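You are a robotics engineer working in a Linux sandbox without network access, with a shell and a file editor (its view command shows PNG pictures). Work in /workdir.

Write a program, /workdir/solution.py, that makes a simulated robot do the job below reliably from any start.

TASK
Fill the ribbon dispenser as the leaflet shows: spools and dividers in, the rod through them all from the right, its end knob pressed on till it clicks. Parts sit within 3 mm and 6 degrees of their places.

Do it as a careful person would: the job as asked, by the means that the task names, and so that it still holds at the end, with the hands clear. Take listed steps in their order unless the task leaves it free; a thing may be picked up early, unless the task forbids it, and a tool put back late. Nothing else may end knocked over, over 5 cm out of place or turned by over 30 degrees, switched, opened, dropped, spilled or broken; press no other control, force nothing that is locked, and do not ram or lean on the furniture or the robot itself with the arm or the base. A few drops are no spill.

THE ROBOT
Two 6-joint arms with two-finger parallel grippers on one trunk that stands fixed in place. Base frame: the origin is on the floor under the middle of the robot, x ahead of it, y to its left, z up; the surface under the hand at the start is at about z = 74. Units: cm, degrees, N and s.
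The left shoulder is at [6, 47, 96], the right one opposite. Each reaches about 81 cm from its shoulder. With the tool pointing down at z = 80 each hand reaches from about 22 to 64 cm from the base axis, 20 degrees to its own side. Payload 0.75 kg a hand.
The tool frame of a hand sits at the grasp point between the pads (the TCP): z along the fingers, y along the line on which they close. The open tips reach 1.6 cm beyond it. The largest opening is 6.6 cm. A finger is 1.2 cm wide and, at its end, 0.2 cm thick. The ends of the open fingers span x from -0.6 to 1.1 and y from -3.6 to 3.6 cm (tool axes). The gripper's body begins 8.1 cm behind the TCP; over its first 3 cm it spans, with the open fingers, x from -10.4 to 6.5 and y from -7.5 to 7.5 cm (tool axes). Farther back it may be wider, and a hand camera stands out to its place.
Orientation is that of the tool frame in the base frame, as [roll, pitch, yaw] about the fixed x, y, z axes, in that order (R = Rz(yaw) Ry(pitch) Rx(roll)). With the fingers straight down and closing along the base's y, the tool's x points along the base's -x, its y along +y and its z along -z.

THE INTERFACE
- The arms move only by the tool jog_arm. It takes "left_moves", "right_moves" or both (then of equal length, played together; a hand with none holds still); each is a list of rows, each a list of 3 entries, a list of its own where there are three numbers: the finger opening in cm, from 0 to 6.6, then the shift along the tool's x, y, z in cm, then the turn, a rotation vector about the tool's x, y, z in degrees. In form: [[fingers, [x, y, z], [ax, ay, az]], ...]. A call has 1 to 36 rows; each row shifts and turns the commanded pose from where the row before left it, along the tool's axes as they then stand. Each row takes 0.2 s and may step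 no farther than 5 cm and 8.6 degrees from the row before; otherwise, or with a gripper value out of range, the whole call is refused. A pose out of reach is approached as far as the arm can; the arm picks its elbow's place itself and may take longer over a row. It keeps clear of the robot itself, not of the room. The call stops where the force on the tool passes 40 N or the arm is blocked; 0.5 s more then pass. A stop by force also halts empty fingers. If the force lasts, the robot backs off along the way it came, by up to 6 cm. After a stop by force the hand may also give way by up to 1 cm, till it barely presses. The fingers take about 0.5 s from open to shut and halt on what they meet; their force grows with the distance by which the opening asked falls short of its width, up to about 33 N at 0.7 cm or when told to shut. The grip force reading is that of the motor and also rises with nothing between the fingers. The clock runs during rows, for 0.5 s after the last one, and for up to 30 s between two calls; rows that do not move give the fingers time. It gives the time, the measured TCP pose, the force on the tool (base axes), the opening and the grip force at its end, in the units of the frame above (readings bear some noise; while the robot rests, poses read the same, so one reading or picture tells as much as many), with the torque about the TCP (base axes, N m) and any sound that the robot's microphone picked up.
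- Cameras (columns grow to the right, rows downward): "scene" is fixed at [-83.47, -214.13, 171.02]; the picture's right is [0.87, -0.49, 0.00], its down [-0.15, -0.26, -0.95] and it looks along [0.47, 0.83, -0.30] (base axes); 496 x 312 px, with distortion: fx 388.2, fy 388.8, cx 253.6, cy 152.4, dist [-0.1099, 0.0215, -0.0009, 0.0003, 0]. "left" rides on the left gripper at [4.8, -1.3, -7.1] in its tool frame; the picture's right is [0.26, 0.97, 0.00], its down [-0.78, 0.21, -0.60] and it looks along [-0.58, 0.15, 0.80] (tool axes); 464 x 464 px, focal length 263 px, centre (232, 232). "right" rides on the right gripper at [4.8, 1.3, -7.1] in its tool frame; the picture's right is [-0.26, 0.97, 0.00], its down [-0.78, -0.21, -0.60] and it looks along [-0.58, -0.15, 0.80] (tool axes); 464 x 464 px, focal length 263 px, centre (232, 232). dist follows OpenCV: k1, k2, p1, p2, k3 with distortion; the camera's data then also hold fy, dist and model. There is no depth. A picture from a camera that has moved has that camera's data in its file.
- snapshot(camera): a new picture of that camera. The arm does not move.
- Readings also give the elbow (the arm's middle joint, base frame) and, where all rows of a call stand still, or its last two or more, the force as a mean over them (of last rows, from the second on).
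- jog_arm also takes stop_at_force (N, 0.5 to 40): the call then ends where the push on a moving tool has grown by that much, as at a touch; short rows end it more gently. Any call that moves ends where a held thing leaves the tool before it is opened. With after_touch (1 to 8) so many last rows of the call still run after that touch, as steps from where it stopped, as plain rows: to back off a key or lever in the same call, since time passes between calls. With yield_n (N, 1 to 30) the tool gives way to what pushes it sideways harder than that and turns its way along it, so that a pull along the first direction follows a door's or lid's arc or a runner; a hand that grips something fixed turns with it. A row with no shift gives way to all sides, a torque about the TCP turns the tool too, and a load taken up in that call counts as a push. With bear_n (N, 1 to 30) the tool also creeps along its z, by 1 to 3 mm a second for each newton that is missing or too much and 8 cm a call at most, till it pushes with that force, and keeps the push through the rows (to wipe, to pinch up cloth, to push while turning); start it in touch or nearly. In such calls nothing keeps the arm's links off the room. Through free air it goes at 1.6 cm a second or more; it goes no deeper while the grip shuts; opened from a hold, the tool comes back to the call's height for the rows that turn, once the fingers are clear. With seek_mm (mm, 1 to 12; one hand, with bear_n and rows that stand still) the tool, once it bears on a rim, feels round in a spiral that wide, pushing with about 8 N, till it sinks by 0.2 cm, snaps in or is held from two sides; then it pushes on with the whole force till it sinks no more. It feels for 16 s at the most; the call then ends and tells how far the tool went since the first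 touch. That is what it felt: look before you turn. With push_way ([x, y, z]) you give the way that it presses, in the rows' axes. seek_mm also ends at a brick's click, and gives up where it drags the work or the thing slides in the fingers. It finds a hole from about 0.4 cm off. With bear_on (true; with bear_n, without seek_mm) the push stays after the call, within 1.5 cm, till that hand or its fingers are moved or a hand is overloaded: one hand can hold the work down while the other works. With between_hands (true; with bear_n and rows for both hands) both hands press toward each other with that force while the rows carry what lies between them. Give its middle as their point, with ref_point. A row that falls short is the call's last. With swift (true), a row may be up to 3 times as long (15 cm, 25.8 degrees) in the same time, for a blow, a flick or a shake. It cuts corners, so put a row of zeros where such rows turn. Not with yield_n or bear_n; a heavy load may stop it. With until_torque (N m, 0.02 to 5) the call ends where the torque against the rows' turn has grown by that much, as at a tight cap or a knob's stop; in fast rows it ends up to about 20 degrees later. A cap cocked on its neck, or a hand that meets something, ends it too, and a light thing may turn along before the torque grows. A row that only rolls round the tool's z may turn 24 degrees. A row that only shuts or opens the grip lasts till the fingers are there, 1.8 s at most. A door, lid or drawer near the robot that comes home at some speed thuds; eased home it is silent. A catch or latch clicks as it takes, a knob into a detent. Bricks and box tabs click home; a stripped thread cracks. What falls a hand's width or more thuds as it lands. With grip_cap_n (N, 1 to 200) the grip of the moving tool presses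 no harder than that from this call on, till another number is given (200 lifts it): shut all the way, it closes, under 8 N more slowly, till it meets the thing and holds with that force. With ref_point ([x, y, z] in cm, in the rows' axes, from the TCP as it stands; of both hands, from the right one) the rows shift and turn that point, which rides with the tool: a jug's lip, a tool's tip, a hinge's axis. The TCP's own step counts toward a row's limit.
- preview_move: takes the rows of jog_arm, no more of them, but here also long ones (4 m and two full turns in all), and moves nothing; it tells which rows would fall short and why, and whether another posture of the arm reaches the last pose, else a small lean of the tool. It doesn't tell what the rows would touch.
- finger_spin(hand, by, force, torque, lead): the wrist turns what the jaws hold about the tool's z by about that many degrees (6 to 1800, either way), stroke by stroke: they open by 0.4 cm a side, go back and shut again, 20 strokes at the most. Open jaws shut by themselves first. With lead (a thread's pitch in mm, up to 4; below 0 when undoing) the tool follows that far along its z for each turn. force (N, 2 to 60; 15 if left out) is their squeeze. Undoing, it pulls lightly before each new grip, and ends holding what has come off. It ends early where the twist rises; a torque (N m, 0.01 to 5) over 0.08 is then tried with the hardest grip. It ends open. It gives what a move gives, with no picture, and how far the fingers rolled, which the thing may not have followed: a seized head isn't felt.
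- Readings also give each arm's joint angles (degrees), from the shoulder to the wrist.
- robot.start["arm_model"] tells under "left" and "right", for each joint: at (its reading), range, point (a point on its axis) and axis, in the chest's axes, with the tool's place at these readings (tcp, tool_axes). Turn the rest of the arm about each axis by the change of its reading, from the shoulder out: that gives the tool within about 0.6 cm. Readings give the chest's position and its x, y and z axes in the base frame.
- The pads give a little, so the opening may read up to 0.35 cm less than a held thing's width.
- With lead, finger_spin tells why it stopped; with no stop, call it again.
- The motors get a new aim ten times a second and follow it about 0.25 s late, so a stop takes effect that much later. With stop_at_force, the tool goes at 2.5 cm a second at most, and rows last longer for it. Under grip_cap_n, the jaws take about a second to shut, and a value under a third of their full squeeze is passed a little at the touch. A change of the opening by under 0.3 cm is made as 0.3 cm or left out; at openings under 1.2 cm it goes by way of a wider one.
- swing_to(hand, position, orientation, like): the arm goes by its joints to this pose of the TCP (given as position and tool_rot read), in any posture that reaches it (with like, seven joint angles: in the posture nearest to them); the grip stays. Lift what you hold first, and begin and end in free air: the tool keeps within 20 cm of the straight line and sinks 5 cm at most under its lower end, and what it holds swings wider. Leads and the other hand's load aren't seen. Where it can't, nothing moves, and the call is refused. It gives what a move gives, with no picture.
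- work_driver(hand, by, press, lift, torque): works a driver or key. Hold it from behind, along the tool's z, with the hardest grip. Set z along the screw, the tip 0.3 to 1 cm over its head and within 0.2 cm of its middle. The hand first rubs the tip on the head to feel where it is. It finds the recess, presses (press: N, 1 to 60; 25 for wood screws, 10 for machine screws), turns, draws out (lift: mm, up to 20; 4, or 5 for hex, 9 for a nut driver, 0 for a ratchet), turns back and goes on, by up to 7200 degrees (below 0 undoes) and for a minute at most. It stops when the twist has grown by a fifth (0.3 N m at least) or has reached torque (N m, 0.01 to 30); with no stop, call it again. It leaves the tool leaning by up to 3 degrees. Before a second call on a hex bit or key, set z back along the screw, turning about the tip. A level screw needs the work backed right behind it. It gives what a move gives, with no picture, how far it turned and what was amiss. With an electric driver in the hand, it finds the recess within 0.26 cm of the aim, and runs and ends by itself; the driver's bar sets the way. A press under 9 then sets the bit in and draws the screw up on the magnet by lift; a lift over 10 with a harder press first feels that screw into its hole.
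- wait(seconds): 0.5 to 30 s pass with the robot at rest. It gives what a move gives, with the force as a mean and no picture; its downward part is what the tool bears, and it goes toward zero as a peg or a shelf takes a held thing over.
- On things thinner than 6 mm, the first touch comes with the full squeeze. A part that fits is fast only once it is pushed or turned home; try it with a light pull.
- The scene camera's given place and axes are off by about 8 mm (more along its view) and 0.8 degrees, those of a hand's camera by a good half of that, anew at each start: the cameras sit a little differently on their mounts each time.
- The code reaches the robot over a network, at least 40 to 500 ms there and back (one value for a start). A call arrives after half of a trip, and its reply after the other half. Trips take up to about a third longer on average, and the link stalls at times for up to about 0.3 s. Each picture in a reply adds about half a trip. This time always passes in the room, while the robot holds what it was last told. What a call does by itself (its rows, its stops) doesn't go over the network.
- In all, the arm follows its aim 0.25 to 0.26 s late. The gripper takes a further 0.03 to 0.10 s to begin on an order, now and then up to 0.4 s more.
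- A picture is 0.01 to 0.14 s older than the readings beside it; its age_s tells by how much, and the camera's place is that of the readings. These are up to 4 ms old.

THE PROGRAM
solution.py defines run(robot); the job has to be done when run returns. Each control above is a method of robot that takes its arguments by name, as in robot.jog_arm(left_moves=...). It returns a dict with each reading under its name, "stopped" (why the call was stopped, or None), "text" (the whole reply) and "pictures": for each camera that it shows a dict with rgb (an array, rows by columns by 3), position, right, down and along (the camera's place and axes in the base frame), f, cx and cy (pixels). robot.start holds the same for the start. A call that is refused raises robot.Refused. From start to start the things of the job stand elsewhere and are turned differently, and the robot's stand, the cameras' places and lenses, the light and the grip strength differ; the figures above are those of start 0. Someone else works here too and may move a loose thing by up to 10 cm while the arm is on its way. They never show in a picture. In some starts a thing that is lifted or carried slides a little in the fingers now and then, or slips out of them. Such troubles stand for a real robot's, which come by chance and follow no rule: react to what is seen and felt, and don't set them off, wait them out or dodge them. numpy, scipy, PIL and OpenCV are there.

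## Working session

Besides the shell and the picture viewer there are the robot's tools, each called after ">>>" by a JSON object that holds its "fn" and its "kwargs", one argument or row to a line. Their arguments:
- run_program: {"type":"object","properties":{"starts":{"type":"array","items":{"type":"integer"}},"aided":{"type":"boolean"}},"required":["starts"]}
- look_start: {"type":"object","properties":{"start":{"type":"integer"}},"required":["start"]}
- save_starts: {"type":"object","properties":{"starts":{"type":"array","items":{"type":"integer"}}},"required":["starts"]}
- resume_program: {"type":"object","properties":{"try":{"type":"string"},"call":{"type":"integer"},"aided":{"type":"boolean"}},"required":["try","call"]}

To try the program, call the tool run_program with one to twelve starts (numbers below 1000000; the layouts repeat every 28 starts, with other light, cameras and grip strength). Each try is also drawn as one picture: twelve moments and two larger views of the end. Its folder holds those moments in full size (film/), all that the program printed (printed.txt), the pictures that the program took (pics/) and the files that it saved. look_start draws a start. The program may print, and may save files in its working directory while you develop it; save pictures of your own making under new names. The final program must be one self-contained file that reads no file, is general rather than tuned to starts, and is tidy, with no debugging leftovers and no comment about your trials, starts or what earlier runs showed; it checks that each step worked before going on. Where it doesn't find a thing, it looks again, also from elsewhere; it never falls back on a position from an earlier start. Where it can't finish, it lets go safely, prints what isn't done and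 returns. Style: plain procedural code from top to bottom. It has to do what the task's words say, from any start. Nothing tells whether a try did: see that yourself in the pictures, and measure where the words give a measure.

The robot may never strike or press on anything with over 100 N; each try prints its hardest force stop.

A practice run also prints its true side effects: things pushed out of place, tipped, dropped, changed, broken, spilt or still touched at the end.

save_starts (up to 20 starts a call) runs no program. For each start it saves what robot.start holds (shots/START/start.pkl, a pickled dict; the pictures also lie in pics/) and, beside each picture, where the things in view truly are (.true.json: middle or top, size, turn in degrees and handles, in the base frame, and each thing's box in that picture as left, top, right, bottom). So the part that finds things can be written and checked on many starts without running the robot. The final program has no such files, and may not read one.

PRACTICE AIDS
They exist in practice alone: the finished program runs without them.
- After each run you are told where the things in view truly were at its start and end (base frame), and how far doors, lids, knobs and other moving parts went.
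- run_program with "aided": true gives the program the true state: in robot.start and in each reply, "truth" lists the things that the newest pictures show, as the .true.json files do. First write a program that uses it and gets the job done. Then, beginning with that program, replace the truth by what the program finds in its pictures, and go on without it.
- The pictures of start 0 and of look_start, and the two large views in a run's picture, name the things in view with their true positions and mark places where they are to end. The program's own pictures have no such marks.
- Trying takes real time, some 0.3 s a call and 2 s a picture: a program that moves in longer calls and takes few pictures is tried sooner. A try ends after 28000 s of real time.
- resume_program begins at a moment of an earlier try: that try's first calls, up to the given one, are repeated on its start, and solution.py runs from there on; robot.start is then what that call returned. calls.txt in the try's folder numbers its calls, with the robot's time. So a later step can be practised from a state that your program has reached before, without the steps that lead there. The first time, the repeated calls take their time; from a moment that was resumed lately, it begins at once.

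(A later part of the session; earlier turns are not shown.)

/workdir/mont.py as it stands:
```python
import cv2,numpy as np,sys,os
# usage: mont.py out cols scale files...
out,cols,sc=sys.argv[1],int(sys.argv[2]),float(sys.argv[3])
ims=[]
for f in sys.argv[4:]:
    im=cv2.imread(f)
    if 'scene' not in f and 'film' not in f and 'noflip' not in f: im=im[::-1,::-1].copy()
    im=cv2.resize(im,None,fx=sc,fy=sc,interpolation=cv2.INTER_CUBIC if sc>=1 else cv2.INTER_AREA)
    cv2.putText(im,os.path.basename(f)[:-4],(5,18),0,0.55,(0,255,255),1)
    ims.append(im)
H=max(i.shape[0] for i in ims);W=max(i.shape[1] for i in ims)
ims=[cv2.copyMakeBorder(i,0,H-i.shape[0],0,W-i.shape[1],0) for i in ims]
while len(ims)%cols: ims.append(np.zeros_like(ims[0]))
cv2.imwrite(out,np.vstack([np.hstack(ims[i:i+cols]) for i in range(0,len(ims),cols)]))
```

View /workdir/v/a.png

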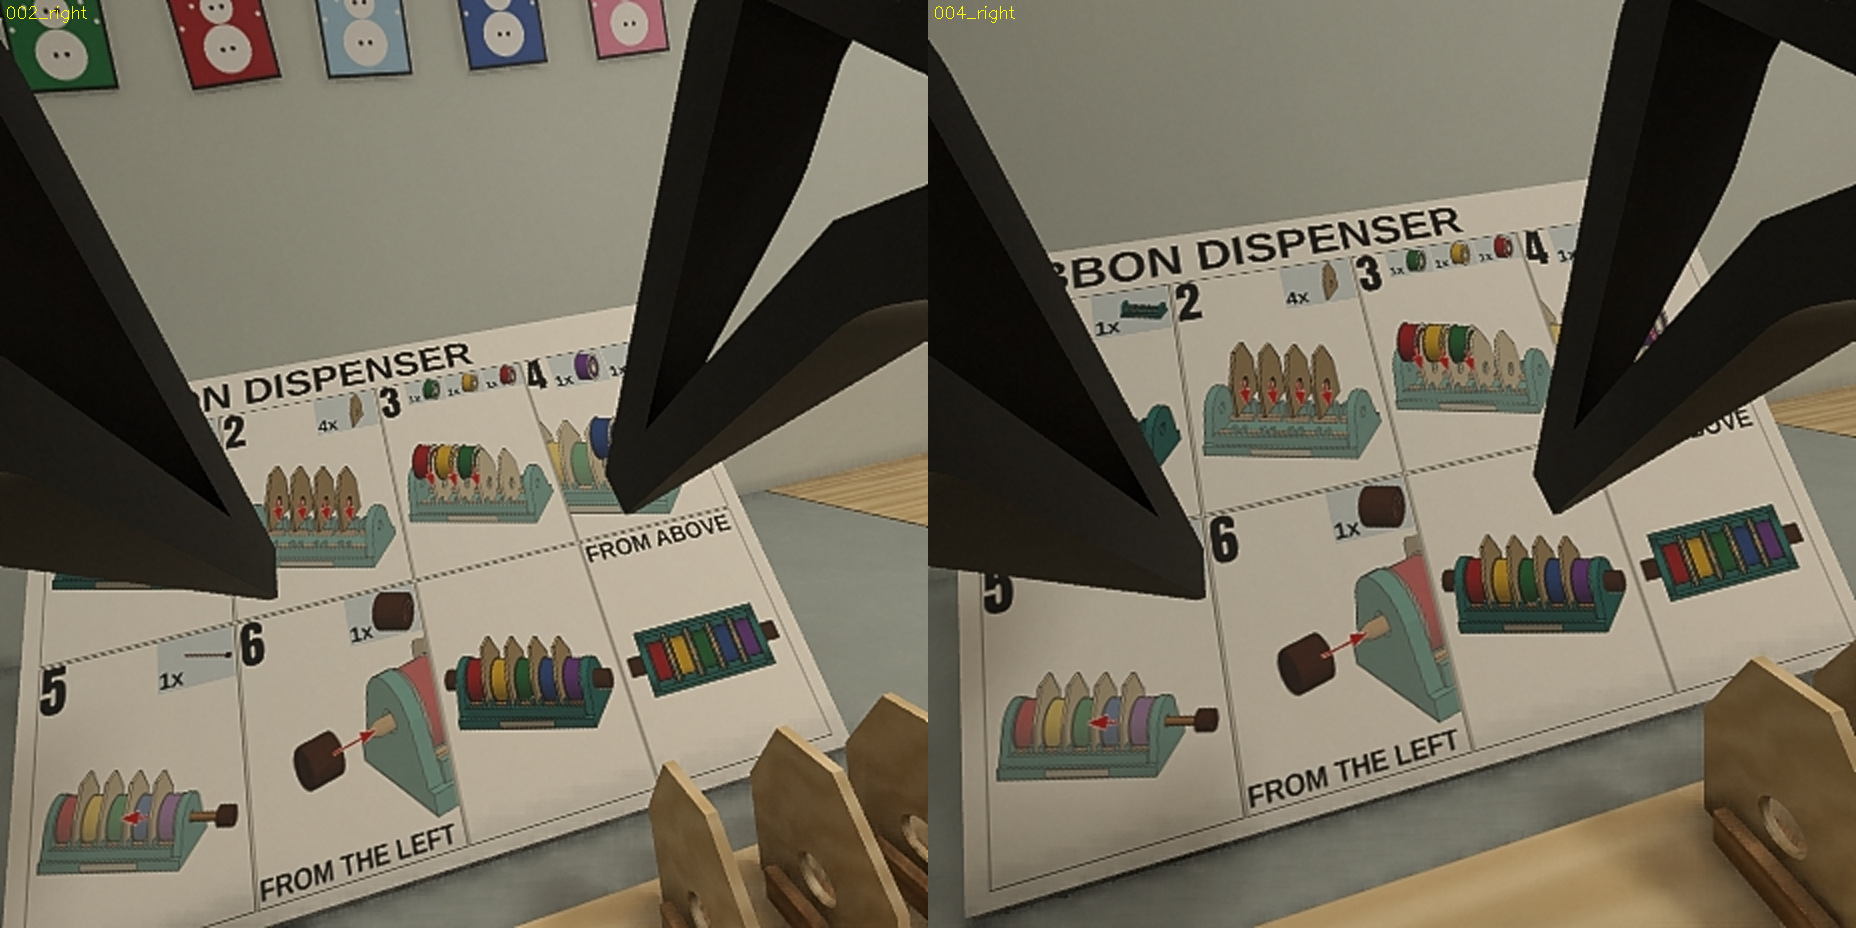

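View /workdir/v/b.png

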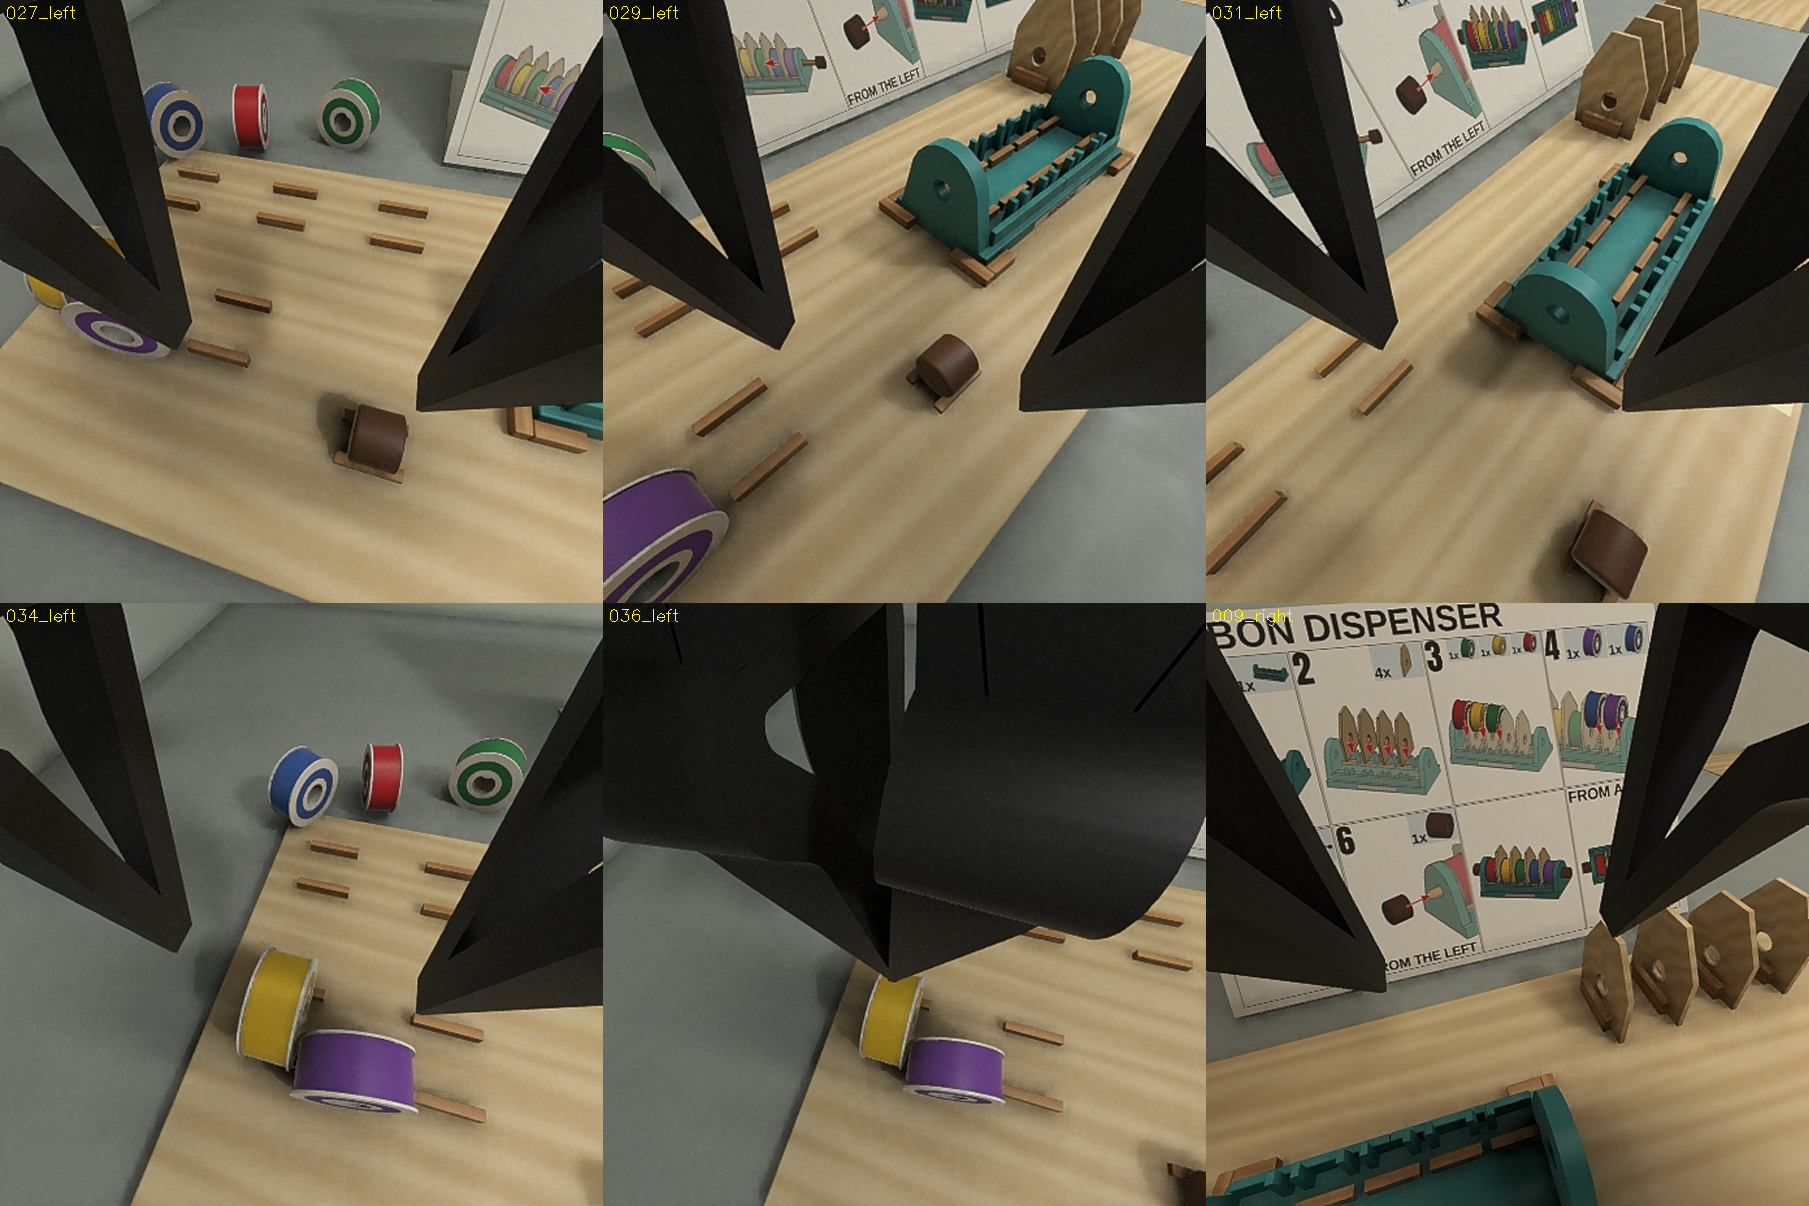

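```bash
cd /workdir
cat > kin.py <<'EOF'
import numpy as np
from scipy.spatial.transform import Rotation as Rot
def rv(v): return Rot.from_rotvec(v).as_matrix()
class Arm:
    def __init__(s,start,h):
        m=start['arm_model'][h]; k=[0,1,3,4,5,6]
        C=np.array(start['chest axes']).T; c=np.array(start['chest position'])
        s.at=np.radians(np.array(m['at'])[k]); s.rng=np.radians(np.array(m['range'])[k])
        s.pt=np.array(m['point'])[k]@C.T+c; ax=np.array(m['axis'])[k]@C.T; s.ax=ax/np.linalg.norm(ax,axis=1)[:,None]
        s.p=C@m['tcp']+c; s.R=Rot.from_matrix(C@np.array(m['tool_axes']).T).as_matrix()
    def fk(s,q,jac=False):
        R=np.eye(3);t=np.zeros(3);A=[];P=[]
        for i in range(6):
            A.append(R@s.ax[i]);P.append(R@s.pt[i]+t)
            Ri=rv(s.ax[i]*(q[i]-s.at[i])); t=t+R@(s.pt[i]-Ri@s.pt[i]); R=R@Ri
        p=R@s.p+t
        if not jac: return p,R@s.R
        A=np.array(A);P=np.array(P)
        return p,R@s.R,np.vstack([np.cross(A,p-P).T,A.T])
    def ik(s,p,R,q):
        q=np.array(q,float);W=np.array([1,1,1,20,20,20.])
        for it in range(60):
            a,B,J=s.fk(q,True)
            e=np.r_[p-a,Rot.from_matrix(R@B.T).as_rotvec()]*W
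            if np.abs(e).max()<1e-4: return q,True
            J=J*W[:,None]
            d=np.linalg.solve(J.T@J+0.05*np.eye(6),J.T@e); d*=min(1,0.3/np.abs(d).max())
            q=np.clip(q+d,s.rng[:,0],s.rng[:,1])
        return q,False
EOF
cat > solution.py <<'EOF'
import numpy as np, os, pickle, sys
sys.path.insert(0,'/workdir')
from kin import *
def pose(r,h):
    return np.array(r[h+'_position'],float), Rot.from_euler('xyz',r[h+'_tool_rot'],degrees=True).as_matrix()
def rows_to(p0,R0,p1,R1,g,step=3.0,turn=7.0):
    rv=Rot.from_matrix(R0.T@R1).as_rotvec(degrees=True)
    n=max(1,int(np.ceil(max(np.linalg.norm(p1-p0)/step,np.linalg.norm(rv)/turn))))
    rows=[];R=R0
    for i in range(n):
        rows.append([g,list(R.T@(p1-p0)/n),list(rv/n)])
        R=R@Rot.from_rotvec(rv/n,degrees=True).as_matrix()
    return rows
DOWN=np.diag([-1.,1,-1])
def ori(yaw=0,pitch=0,roll=0):
    return Rot.from_euler('xyz',[roll,pitch,yaw],degrees=True).as_matrix()@DOWN
def run(robot):
    r=robot.start; log=[('start',None,r)]
    cmd={h:pose(r,h) for h in ('left','right')}
    arms={h:Arm(r,h) for h in cmd}
    print(robot.preview_move(left_moves=[[6.6,[0,0,0],[0,0,0]]]))
    print(robot.preview_move(right_moves=[[6.6,[-30,0,0],[0,0,0]]]))
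    def go(h,p,R,g=6.6,shot=True):
        p=np.array(p,float)
        q,ok=arms[h].ik(p,R,arms[h].at)
        if not ok: print('unreachable',p); return
        r=robot.jog_arm(**{h+'_moves':rows_to(*cmd[h],p,R,g)+[[g,[0,0,0],[0,0,0]]]})
        cmd[h]=(p,R); log.append((h,(p,R),r))
        a,Q=pose(r,h)
        qm=np.array(r[h+'_joint angles'])[[0,1,3,4,5,6]]
        print(h,'cmd',p,'err',(a-p).round(2),Rot.from_matrix(Q@R.T).as_rotvec(degrees=True).round(1),'dq',(qm-np.degrees(q)).round(1),r['stopped'],r[h+'_force'])
        if shot: log.append(('shot',h,robot.snapshot(camera=h)))
    def look(h,target,yaw,pitch,dist,g=6.6):
        # camera looks at target, a bit below the picture's middle
        R=ori(yaw,pitch); c=np.array([4.8,-1.3 if h=='left' else 1.3,-7.1]); d=np.array([-0.35,0.09 if h=='left' else -0.09,0.93])
        go(h,np.array(target)-R@(c+d*dist),R,g)
    H=np.array([41.7,8.8,76.5])
    go('right',[34,-25,95],ori(),shot=False)
    go('left',[40,20,95],ori())
    look('left',H,0,10,22); look('left',H+[0,4,0],0,15,16); look('left',H+[0,-3,0],0,15,16);look('left',H+[0,0,0],0,-15,18)
    look('left',H+[0,3,0],0,-35,18);look('left',H+[0,0,0],-45,0,20);look('left',H+[0,3,0],-90,0,18);look('left',H+[0,8,1],-90,-30,16)
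    look('left',H+[0,3,0],-135,10,19)
    go('left',[40,25,92],ori(-45),shot=False)
    K=np.array([34.7,24.3,76.3])
    look('left',K,0,0,14);look('left',K,50,-10,14);look('left',K,80,-10,14)
    go('left',[35,25,92],ori(0),shot=False)
    look('left',[44,36,76],0,10,30)
    go('left',[40,35,95],ori(0),shot=False)
    for g in (5,4,3,2,1.2,0.4,0): go('left',[40,35,95],ori(0),g)
    D=np.array([50.5,-19.7,78.8])
    look('right',D+[0,6,0],0,-10,20); look('right',D,45,-20,16); look('right',D,90,-30,17)
    go('right',[38,-25,92],ori(45),shot=False)
    Rd=np.array([32.6,-12.8,76.9])
    look('right',Rd,0,10,22);look('right',Rd+[0,-8,0],0,10,14);look('right',Rd+[0,7,0],0,0,14);look('right',Rd+[0,-5,0],60,-10,16)
    go('right',[36,-8,90],ori(70),shot=False)
    look('right',H+[0,-8.7,1],80,-25,16)
    go('right',[36,-8,90],ori(0),shot=False)
    # small steps
    p=np.array([41.7,8.8,90]);R=ori()
    go('left',p,R,shot=False)
    for ax in range(3):
        for d in [1]*6+[-1]*10+[1]*4:
            p=p.copy();p[ax]+=0.1*d; go('left',p,R,shot=False)
    pickle.dump(log,open('log.pkl','wb'))
EOF
```

```text
(no output)
```

>>> {"fn": "run_program", "kwargs": {
  "starts": [0]
}}

```text
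start 0: the program ran to its end; ended at 133 s after 128 calls; force stops 0; side effects: none; picture: runs/005_start0/film.png
truly, at the start (base frame, cm): red satin spool middle [57.9, 38.8, 76.5], turned 104.0 degrees; yellow satin spool middle [38.7, 40.8, 77.6], turned -90.0 degrees; green satin spool middle [60.3, 30.9, 76.5], turned 167.0 degrees; blue satin spool middle [54.2, 44.0, 77.4], turned 61.0 degrees; purple satin spool middle [36.8, 37.1, 77.4], turned 7.0 degrees; spool divider middle [50.5, -6.2, 78.8], turned -90.0 degrees; spool divider middle [50.5, -10.7, 78.8], turned -90.0 degrees; spool divider middle [50.5, -15.2, 78.8], turned -90.0 degrees; spool divider middle [50.5, -19.7, 78.8], turned -90.0 degrees; spool rod middle [32.6, -12.8, 76.9], turned -180.0 degrees; end knob middle [34.7, 24.3, 76.3], turned -87.0 degrees; ribbon holder middle [41.7, 8.8, 78.1], turned -90.0 degrees; ribbon dispenser board middle [41.7, 8.8, 75.5], turned -90.0 degrees; leaflet middle [68.1, 1.1, 87.3], turned -90.0 degrees
truly, at the end (base frame, cm): yellow satin spool middle [38.7, 40.8, 77.6], turned -90.0 degrees; purple satin spool middle [36.8, 37.1, 77.4], turned 7.0 degrees; spool divider middle [50.5, -6.2, 78.8], turned -90.0 degrees; spool divider middle [50.5, -10.7, 78.8], turned -90.0 degrees; spool divider middle [50.5, -15.2, 78.8], turned -90.0 degrees; spool divider middle [50.5, -19.7, 78.8], turned -90.0 degrees; spool rod middle [32.6, -12.8, 76.9], turned -180.0 degrees; end knob middle [34.7, 24.3, 76.3], turned -87.0 degrees; ribbon holder middle [41.7, 8.8, 78.1], turned -90.0 degrees; ribbon dispenser board middle [41.7, 8.8, 75.5], turned -90.0 degrees; leaflet middle [68.1, 1.1, 87.3], turned -90.0 degrees
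 -3.4, 0.5]
left cmd [41.7  8.8 90.1] err [ 0.2   0.04 -0.58] [ 0.8 -0.  -0.2] dq [ 0.   1.  -0.6 -0.5  0.3 -0.1] None [2.9, -3.0, 0.4]
left cmd [41.7  8.8 90.2] err [ 0.15  0.06 -0.68] [ 0.9  0.1 -0.2] dq [ 0.   1.  -0.4 -0.5  0.2 -0.1] None [1.0, -0.8, -0.8]
left cmd [41.7  8.8 90.3] err [ 0.12  0.09 -0.77] [ 1.   0.2 -0.2] dq [ 0.   1.  -0.3 -0.5  0.1 -0.1] None [0.6, -1.1, -1.1]
left cmd [41.7  8.8 90.4] err [ 0.07  0.16 -0.86] [ 1.1  0.3 -0.2] dq [ 0.   1.  -0.3 -0.5  0.2 -0.1] None [-1.9, 1.7, -0.8]
left cmd [41.7  8.8 90.5] err [ 0.03  0.2  -0.94] [ 1.3  0.4 -0.2] dq [ 0.   1.1 -0.1 -0.5  0.2 -0.1] None [1.2, 0.3, 0.0]
left cmd [41.7  8.8 90.6] err [ 0.02  0.22 -1.02] [ 1.3  0.5 -0.2] dq [ 0.   1.1 -0.  -0.5  0.2 -0.1] None [-0.7, 0.7, -1.3]
left cmd [41.7  8.8 90.5] err [ 0.03  0.21 -0.9 ] [ 1.3  0.5 -0.2] dq [ 0.   1.1 -0.1 -0.5  0.3 -0.1] None [0.6, 0.0, -0.1]
left cmd [41.7  8.8 90.4] err [ 0.05  0.19 -0.79] [ 1.2  0.4 -0.2] dq [ 0.   1.  -0.3 -0.5  0.4 -0.1] None [0.7, -0.6, -0.2]
left cmd [41.7  8.8 90.3] err [ 0.12  0.12 -0.68] [ 1.1  0.2 -0.2] dq [ 0.   1.  -0.4 -0.5  0.3 -0.1] None [1.0, 0.0, -0.2]
left cmd [41.7  8.8 90.2] err [ 0.16  0.07 -0.58] [ 0.9  0.1 -0.2] dq [ 0.   0.9 -0.5 -0.5  0.3 -0.1] None [1.3, -1.3, 0.5]
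left cmd [41.7  8.8 90.1] err [ 0.16  0.07 -0.49] [ 0.9  0.1 -0.2] dq [ 0.   0.9 -0.6 -0.5  0.5 -0.1] None [1.6, -2.0, 0.0]
left cmd [41.7  8.8 90. ] err [ 0.22  0.01 -0.43] [ 0.7 -0.1 -0.2] dq [ 0.   0.8 -0.7 -0.5  0.3 -0.1] None [3.1, -3.4, 0.6]
left cmd [41.7  8.8 89.9] err [ 0.19  0.05 -0.44] [ 0.8 -0.  -0.2] dq [ 0.   0.8 -0.5 -0.5  0.3 -0.1] None [2.7, -3.5, 1.6]
left cmd [41.7  8.8 89.8] err [ 0.24  0.   -0.37] [ 0.6 -0.2 -0.2] dq [-0.1  0.7 -0.6 -0.5  0.2 -0.1] None [1.7, -3.7, 0.7]
left cmd [41.7  8.8 89.7] err [ 0.24  0.01 -0.29] [ 0.6 -0.2 -0.2] dq [-0.1  0.7 -0.6 -0.5  0.4 -0.1] None [2.9, -2.8, 1.5]
left cmd [41.7  8.8 89.6] err [ 0.21  0.04 -0.34] [ 0.6 -0.2 -0.2] dq [-0.1  0.6 -0.4 -0.5  0.1 -0.1] None [2.1, -2.6, 1.8]
left cmd [41.7  8.8 89.7] err [ 0.19  0.05 -0.45] [ 0.7 -0.1 -0.2] dq [-0.1  0.7 -0.3 -0.5  0.1 -0.1] None [-1.1, 0.6, -0.4]
left cmd [41.7  8.8 89.8] err [ 0.15  0.13 -0.56] [ 0.9  0.1 -0.2] dq [-0.1  0.7 -0.2 -0.5  0.1 -0.1] None [-0.2, 0.6, -0.3]
left cmd [41.7  8.8 89.9] err [ 0.11  0.18 -0.65] [ 1.   0.2 -0.2] dq [-0.1  0.8 -0.1 -0.5  0.2 -0.1] None [-0.8, 0.9, -1.0]
left cmd [41.7  8.8 90. ] err [ 0.06  0.21 -0.73] [ 1.1  0.3 -0.2] dq [-0.1  0.8 -0.1 -0.5  0.2 -0.1] None [-1.1, 2.1, -0.3]
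```

```bash
cd /workdir; sed -e 's/  */ /g' runs/005_start0/printed.txt | head -72 | cut -c1-260; ls runs/005_start0/pics/*.png | xargs -n1 basename | tr '\n' ' '
```

```text
{'stopped': None, 'text': 'every row is in reach', 'every row is in reach': '', 'pictures': {}}
{'stopped': None, 'text': 'right hand would fall short: row 1 (row 1: the arm is stretched; short by 20.7 cm and 0.0 degrees; no clear posture reaches the last pose from here)', 'right hand would fall short': 'row 1 (row 1: the arm is stretched; short by 20.7 
right cmd [ 34. -25. 95.] err [-0.03 0.23 -0.12] [-0.1 0.3 -0.1] dq [ 0.3 0.4 -0.3 0.2 0.2 0.3] None [4.5, 3.3, -0.5]
left cmd [40. 20. 95.] err [-0.1 0.34 -0.06] [ 0.4 0.3 -0.1] dq [-0.3 -0.2 0.5 -0.1 0.2 -0.3] None [-3.2, 3.7, -0.7]
left cmd [41.16399717 8.12 90.1606113 ] err [ 0.17 0.25 -0.21] [ 0.8 -0.2 -0.1] dq [-0.1 0.2 -0. -0.7 0.1 -0.1] None [-5.5, 5.7, 0.0]
left cmd [42.94087151 12.66 84.22195816] err [ 0.32 -0.1 0.4 ] [ 0.3 -1. 0.3] dq [ 0.1 -0.2 -0.5 -0.7 0.1 0.6] None [0.3, -1.7, 2.5]
left cmd [42.94087151 5.66 84.22195816] err [ 0.26 0.38 -0.2 ] [ 0.8 -0.3 -0.3] dq [-0.2 0.2 -0.1 -0.8 0.2 -0.5] None [-7.3, 7.0, -0.4]
left cmd [37.75609567 8.48 85.4232964 ] err [ 0.26 0.26 -1.04] [ 1.5 0.5 -0.1] dq [-0.3 1.6 -0.6 -0.3 0.4 -0.3] None [3.7, -5.2, -1.3]
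left cmd [34.94199509 11.48 83.53626105] err [ 0.36 0.37 -0.66] [ 1.2 -0.1 0.3] dq [-0.4 1. -0.2 -0.7 0.4 0.1] None [1.6, -4.3, -1.6]
left cmd [39.79081169 10.00208153 88. ] err [-0.18 0.21 -0.11] [ 0.8 -0.3 0.2] dq [ 0.3 -0.3 0.7 -0.9 -0. 0.7] None [-4.8, 4.3, 0.7]
left cmd [41.38 13.3 86.14] err [ 0.16 0. -0.43] [ 0.8 -0.1 0.1] dq [ 0.1 0.8 -0.5 -0.7 0.3 0.5] None [3.7, -2.8, -0.2]
left cmd [41.56 21.38282032 83.83767764] err [ 0.14 -0.23 -0.56] [ 0.5 0.4 -0.2] dq [ 0.3 1.2 -0.9 -0.6 0. 0.6] None [3.6, -1.9, -2.5]
left cmd [41.40049298 12.08032054 87.23066708] err [ 0.1 0.3 -0.06] [ 0.6 -0. 0.6] dq [-0.2 0. 0.1 -0.3 0.3 0.5] None [-3.7, 4.5, -0.1]
left cmd [40. 25. 92.] err [ 0.16 -0.16 -0.48] [ 0.7 0.3 -0.9] dq [ 0.3 1.1 -0.6 -0.5 0.1 -0.5] None [4.0, -3.2, -1.8]
left cmd [34.6 24.34 82.22] err [ 0.52 -0.01 0.42] [ 0.1 -0.7 -0.1] dq [-0.2 -0.3 -0.6 -0.7 0.5 0.2] None [1.7, 0.1, 0.7]
left cmd [33.94527213 23.4627793 82.11269708] err [0.22 0.37 0.04] [ 0.6 -0.2 -0.2] dq [-0.4 -0.1 0.2 -0.7 0.1 -0.1] None [-2.2, 2.4, 0.5]
left cmd [34.46499684 23.19758167 82.11269708] err [-0.08 0.08 -0. ] [ 0.4 -0.2 -1. ] dq [ 0.2 -0.2 0.3 -0.6 -0. -0.4] None [-3.1, 2.7, 0.5]
left cmd [35. 25. 92.] err [-0.23 0.06 -0.76] [ 1.3 0.4 -0.3] dq [ 0.5 0.9 0.4 -0.8 -0.1 0.7] None [0.6, -0.4, -2.3]
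left cmd [41.9984779 34.6 97.47379588] err [-0.06 0.06 0.05] [ 0.2 -0.1 0.1] dq [ 0. -0.2 0.2 -0.2 -0. 0. ] None [-5.5, 1.2, -1.0]
left cmd [40. 35. 95.] err [ 0.27 0.08 -0.18] [ 0.1 0.5 -0.2] dq [-0.3 0.9 -0.7 0.1 0.4 -0.6] None [5.1, -0.6, 0.5]
left cmd [40. 35. 95.] err [ 0.26 0.11 -0.19] [ 0.2 0.5 -0.2] dq [-0.3 0.9 -0.6 -0.1 0.3 -0.4] None [4.2, -1.8, -0.1]
left cmd [40. 35. 95.] err [ 0.25 0.12 -0.22] [ 0.4 0.4 -0.1] dq [-0.3 0.8 -0.6 -0.2 0.3 -0.3] None [3.4, -0.6, -0.1]
left cmd [40. 35. 95.] err [ 0.22 0.07 -0.22] [ 0.2 0.5 -0.1] dq [-0.3 0.8 -0.5 -0. 0.3 -0.3] None [3.0, -0.3, 0.3]
left cmd [40. 35. 95.] err [ 0.22 0.09 -0.22] [ 0.3 0.5 -0. ] dq [-0.2 0.8 -0.5 -0.2 0.3 -0.2] None [4.4, -0.7, -0.1]
left cmd [40. 35. 95.] err [ 0.21 0.12 -0.22] [ 0.5 0.4 -0. ] dq [-0.2 0.8 -0.5 -0.3 0.3 -0. ] None [2.9, -1.5, -0.5]
left cmd [40. 35. 95.] err [ 0.2 0.06 -0.22] [0.3 0.5 0.1] dq [-0.2 0.8 -0.5 -0.1 0.3 -0. ] None [0.8, 0.4, -1.1]
left cmd [40. 35. 95.] err [ 0.2 0.07 -0.21] [0.4 0.4 0.1] dq [-0.1 0.8 -0.5 -0.3 0.3 0.1] None [2.3, 0.2, 0.0]
right cmd [ 46.3364689 -13.2 89.74326317] err [-0.18 -0.35 0.11] [ 0.3 0.4 -0.3] dq [-0.3 -0.7 1. 0.5 -0.2 -0.2] None [-4.5, -4.4, -0.9]
right cmd [ 47.98788238 -22.01412772 85.83719248] err [-0.18 0.28 -0.61] [0.2 0.9 0.1] dq [ 0.3 0.9 -0.3 0.8 0.1 -0.3] None [5.6, 3.4, -1.2]
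right cmd [ 50.27 -25.05092921 85.76808127] err [-0.36 0.33 0.08] [ 0.6 0.4 -0. ] dq [ 0.3 -0.2 0.5 0.8 0.1 -0.1] None [-4.1, -1.4, -0.6]
right cmd [ 38. -25. 92.] err [-0.08 -0.05 -0.56] [ 0.1 0.7 -0. ] dq [-0.3 0.6 0.3 0.5 -0.4 -0.5] None [3.5, 1.9, -1.5]
right cmd [ 32.06399717 -12.12 90.5606113 ] err [-0.08 -0.28 0.21] [ 0.2 -0.1 -0. ] dq [-0.1 -0.8 0.7 0. -0.2 -0.2] None [-3.1, -4.6, -0.1]
right cmd [ 33.52951644 -20.84 82.74742672] err [-0.24 0.47 0.15] [0.3 0. 0. ] dq [ 0.6 -0. -0.2 0.4 0. 0.2] None [2.3, 2.4, -1.0]
right cmd [32.5 -5.84 82.82] err [-0.02 -0.2 0.42] [ 0.2 -0.2 0. ] dq [-0.1 -0.8 0.6 -0. -0.1 -0.1] None [-3.4, -5.1, 1.2]
right cmd [ 31.40934193 -19.58228027 84.42288578] err [-0.1 0.3 -0.19] [ 0.2 0.1 -0.2] dq [ 0.4 0.5 -0.2 0.2 -0.3 0.4] None [3.1, 3.7, -1.1]
right cmd [36. -8. 90.] err [-0.18 -0.3 0.19] [ 0.2 -0.1 -0.4] dq [-0. -0.8 1.1 0. -0.4 0.3] None [-3.8, -5.3, -1.2]
right cmd [40.86527395 -3.82773883 84.21297997] err [-0.18 0.45 0.69] [ 0.6 -0.4 0.3] dq [ 0.5 -0.6 -0.3 0.1 0.1 0.2] None [0.1, 1.7, 2.1]
right cmd [36. -8. 90.] err [ 0.02 -0.34 -0.71] [-0.7 0.4 0.1] dq [-0.2 0.5 0.6 -0.1 -0.3 -0.3] None [-0.8, -1.2, -2.1]
left cmd [41.7 8.8 90. ] err [ 0.04 0.33 -0.1 ] [ 0.6 -0. -0.5] dq [-0.2 -0.2 0.6 -0.4 0. -0.5] None [-4.4, 5.0, -1.2]
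left cmd [41.8 8.8 90. ] err [ 0.03 0.26 -0.2 ] [ 0.6 -0. -0.5] dq [-0.1 -0.1 0.6 -0.4 -0.1 -0.4] None [-5.4, 4.5, -0.1]
left cmd [41.9 8.8 90. ] err [-0.02 0.21 -0.2 ] [ 0.6 -0. -0.5] dq [-0. -0.1 0.6 -0.4 -0. -0.3] None [-4.6, 4.6, -0.9]
left cmd [42. 8.8 90. ] err [-0.07 0.17 -0.21] [ 0.6 -0. -0.4] dq [ 0.1 -0. 0.4 -0.4 -0. -0.2] None [-4.4, 5.3, -0.7]
left cmd [42.1 8.8 90. ] err [-0.13 0.13 -0.2 ] [ 0.6 -0. -0.4] dq [ 0.2 -0.1 0.5 -0.4 -0.1 -0.2] None [-4.2, 5.6, -1.1]
left cmd [42.2 8.8 90. ] err [-0.21 0.09 -0.2 ] [ 0.6 -0. -0.4] dq [ 0.2 -0.2 0.6 -0.4 -0.1 -0.1] None [-5.3, 5.1, -1.3]
left cmd [42.3 8.8 90. ] err [-0.19 0. -0.22] [ 0.6 -0. -0.4] dq [ 0.3 -0. 0.4 -0.4 -0. -0. ] None [-4.4, 5.6, 0.3]
left cmd [42.2 8.8 90. ] err [-0.07 -0.01 -0.22] [ 0.6 -0. -0.4] dq [ 0.2 0.2 0. -0.4 0.1 -0.1] None [-2.1, 2.2, -0.7]
left cmd [42.1 8.8 90. ] err [ 0.05 -0.04 -0.2 ] [ 0.5 -0.1 -0.4] dq [ 0.2 0.4 -0.3 -0.4 0.1 -0.2] None [0.8, -1.3, 1.2]
left cmd [42. 8.8 90. ] err [ 0.16 -0.04 -0.22] [ 0.5 -0.2 -0.4] dq [ 0.1 0.6 -0.6 -0.4 0.3 -0.2] None [0.9, -1.2, 0.7]
left cmd [41.9 8.8 90. ] err [ 0.22 0. -0.37] [ 0.5 -0.1 -0.4] dq [-0. 0.7 -0.5 -0.4 0.2 -0.3] None [3.7, -2.5, 1.3]
left cmd [41.8 8.8 90. ] err [ 0.23 0.09 -0.64] [ 0.7 0.1 -0.4] dq [-0.1 0.9 -0.3 -0.4 -0. -0.4] None [3.6, -4.3, 1.2]
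left cmd [41.7 8.8 90. ] err [ 0.32 0.09 -0.64] [ 0.7 0.1 -0.4] dq [-0.2 1. -0.6 -0.4 0.1 -0.4] None [3.8, -3.0, 0.9]
left cmd [41.6 8.8 90. ] err [ 0.3 0.22 -0.91] [ 0.9 0.3 -0.3] dq [-0.2 1.2 -0.3 -0.4 0. -0.4] None [5.1, -4.0, 0.1]
left cmd [41.5 8.8 90. ] err [ 0.34 0.26 -1.05] [ 1. 0.3 -0.3] dq [-0.3 1.3 -0.3 -0.4 -0.1 -0.4] None [4.9, -5.8, -0.7]
left cmd [41.4 8.8 90. ] err [ 0.36 0.25 -1.1 ] [ 1. 0.4 -0.2] dq [-0.3 1.5 -0.4 -0.4 -0. -0.4] None [5.6, -5.1, -0.8]
left cmd [41.3 8.8 90. ] err [ 0.32 0.29 -1.25] [ 1.2 0.5 -0.2] dq [-0.3 1.6 -0.3 -0.5 -0.1 -0.4] None [4.5, -3.6, 0.2]
left cmd [41.4 8.8 90. ] err [ 0.12 0.39 -1.23] [ 1.5 0.7 -0.2] dq [-0.2 1.3 -0. -0.5 0.2 -0.3] None [-0.3, 0.9, -1.3]
left cmd [41.5 8.8 90. ] err [ 0.03 0.38 -1.2 ] [ 1.4 0.7 -0.2] dq [-0.1 1.1 0.3 -0.5 0.1 -0.2] None [-0.4, 0.8, -1.6]
left cmd [41.6 8.8 90. ] err [-0.07 0.38 -1.17] [ 1.4 0.7 -0.2] dq [-0. 1. 0.5 -0.5 -0.1 -0.2] None [-0.9, 1.4, -2.1]
left cmd [41.7 8.8 90. ] err [-0.1 0.29 -0.95] [ 1.3 0.6 -0.2] dq [ 0. 0.8 0.4 -0.5 0.1 -0.1] None [-2.6, 2.3, -1.9]
left cmd [41.7 8.9 90. ] err [-0.08 0.19 -0.93] [ 1.3 0.5 -0.2] dq [ 0.1 1. 0.1 -0.5 0.3 -0. ] None [-1.1, 0.3, -1.3]
left cmd [41.7 9. 90. ] err [-0.07 0.08 -0.91] [ 1.3 0.5 -0.2] dq [ 0.2 1.2 -0.2 -0.5 0.4 0.1] None [0.0, 0.5, -1.1]
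left cmd [41.7 9.1 90. ] err [-0.05 -0.04 -0.9 ] [ 1.2 0.4 -0.2] dq [ 0.3 1.3 -0.5 -0.5 0.4 0.1] None [3.0, -2.8, -0.9]
left cmd [41.7 9.2 90. ] err [-0.05 -0.11 -0.97] [ 1.2 0.4 -0.2] dq [ 0.2 1.5 -0.7 -0.5 0.3 0.2] None [4.6, -5.5, 0.0]
left cmd [41.7 9.3 90. ] err [ 0.01 -0.13 -1.08] [ 1.2 0.4 -0.2] dq [ 0.2 1.6 -0.8 -0.5 0.4 0.2] None [4.2, -5.4, 0.4]
left cmd [41.7 9.4 90. ] err [ 0.01 -0.22 -1.07] [ 1.2 0.4 -0.2] dq [ 0.3 1.7 -1. -0.5 0.5 0.3] None [5.0, -5.0, 1.6]
left cmd [41.7 9.3 90. ] err [ 0.01 -0.11 -1.07] [ 1.2 0.4 -0.2] dq [ 0.2 1.6 -0.8 -0.5 0.4 0.2] None [3.2, -5.6, -0.6]
left cmd [41.7 9.2 90. ] err [ 0.01 0. -1.06] [ 1.2 0.4 -0.2] dq [ 0.1 1.4 -0.5 -0.5 0.2 0.1] None [4.0, -4.4, -0.6]
left cmd [41.7 9.1 90. ] err [-0.01 0.13 -1.03] [ 1.3 0.5 -0.2] dq [ 0.1 1.2 -0.2 -0.5 0.2 0. ] None [-1.0, -0.1, -2.1]
left cmd [41.7 9. 90. ] err [-0.01 0.23 -1.02] [ 1.3 0.5 -0.2] dq [-0. 1. 0.1 -0.5 0.1 -0. ] None [-1.3, 2.2, -1.0]
left cmd [41.7 8.9 90. ] err [ 0.02 0.33 -0.94] [ 1.3 0.5 -0.2] dq [-0.1 0.8 0.3 -0.5 0.1 -0.1] None [-3.2, 3.7, -2.4]
left cmd [41.7 8.8 90. ] err [ 0.04 0.36 -0.78] [ 1.2 0.4 -0.2] dq [-0.2 0.6 0.3 -0.5 0.1 -0.2] None [-3.3, 2.2, -1.7]
left cmd [41.7 8.7 90. ] err [ 0.13 0.39 -0.57] [ 1. 0.3 -0.2] dq [-0.2 0.5 0.2 -0.5 0.2 -0.3] None [-3.9, 4.3, -0.8]
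000_left.png 000_right.png 000_scene.png 005_left.png 008_left.png 010_left.png 012_left.png 014_left.png 017_left.png 019_left.png 021_left.png 024_left.png 026_left.png 030_left.png 032_left.png 035_left.png 039_left.png 042_left.png 044_left.png 047_left.png 049_left.png 051_left.png 053_left.png 055_left.png 058_right.png 060_right.png 062_right.png 066_right.png 068_right.png 071_right.png 073_right.png 077_right.png 
```

```bash
cd /workdir && P=runs/005_start0/pics; python3 mont.py v/a.png 2 2 $P/010_left.png $P/012_left.png $P/014_left.png $P/021_left.png
```

```text
(no output)
```

View /workdir/v/a.png

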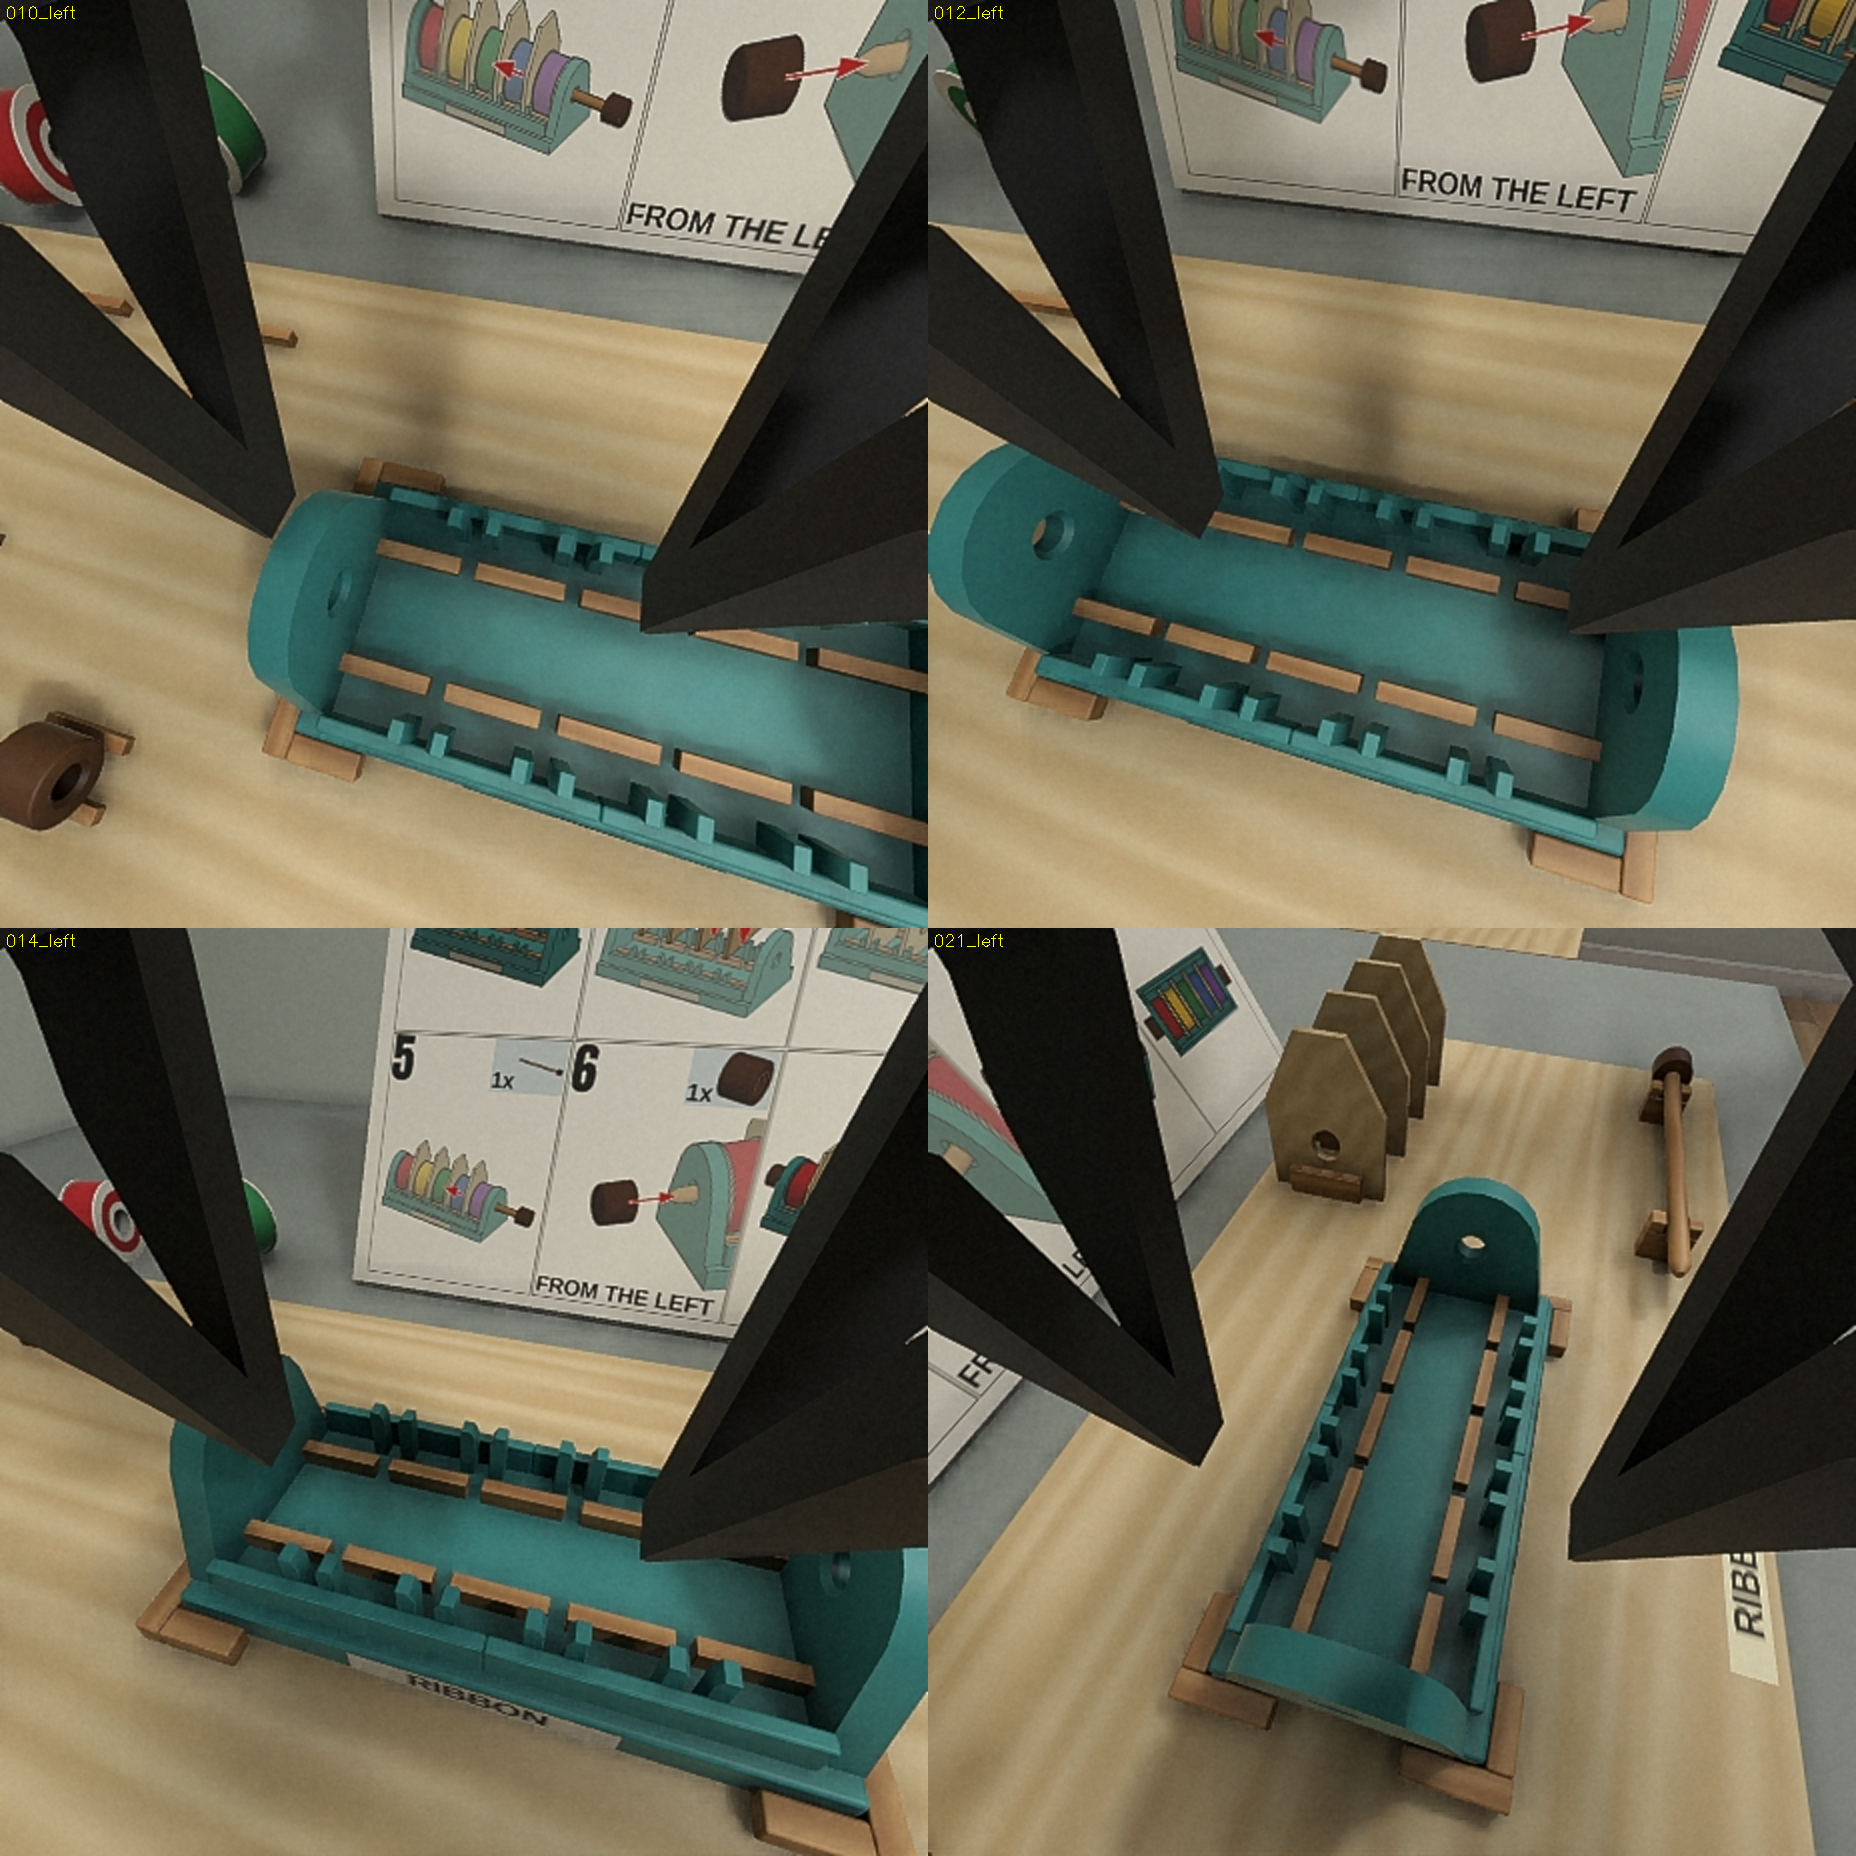

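```bash
cd /workdir && P=runs/005_start0/pics; python3 mont.py v/a.png 3 1.35 $P/060_right.png $P/062_right.png $P/066_right.png $P/073_right.png $P/077_right.png $P/035_left.png
```

```text
(no output)
```

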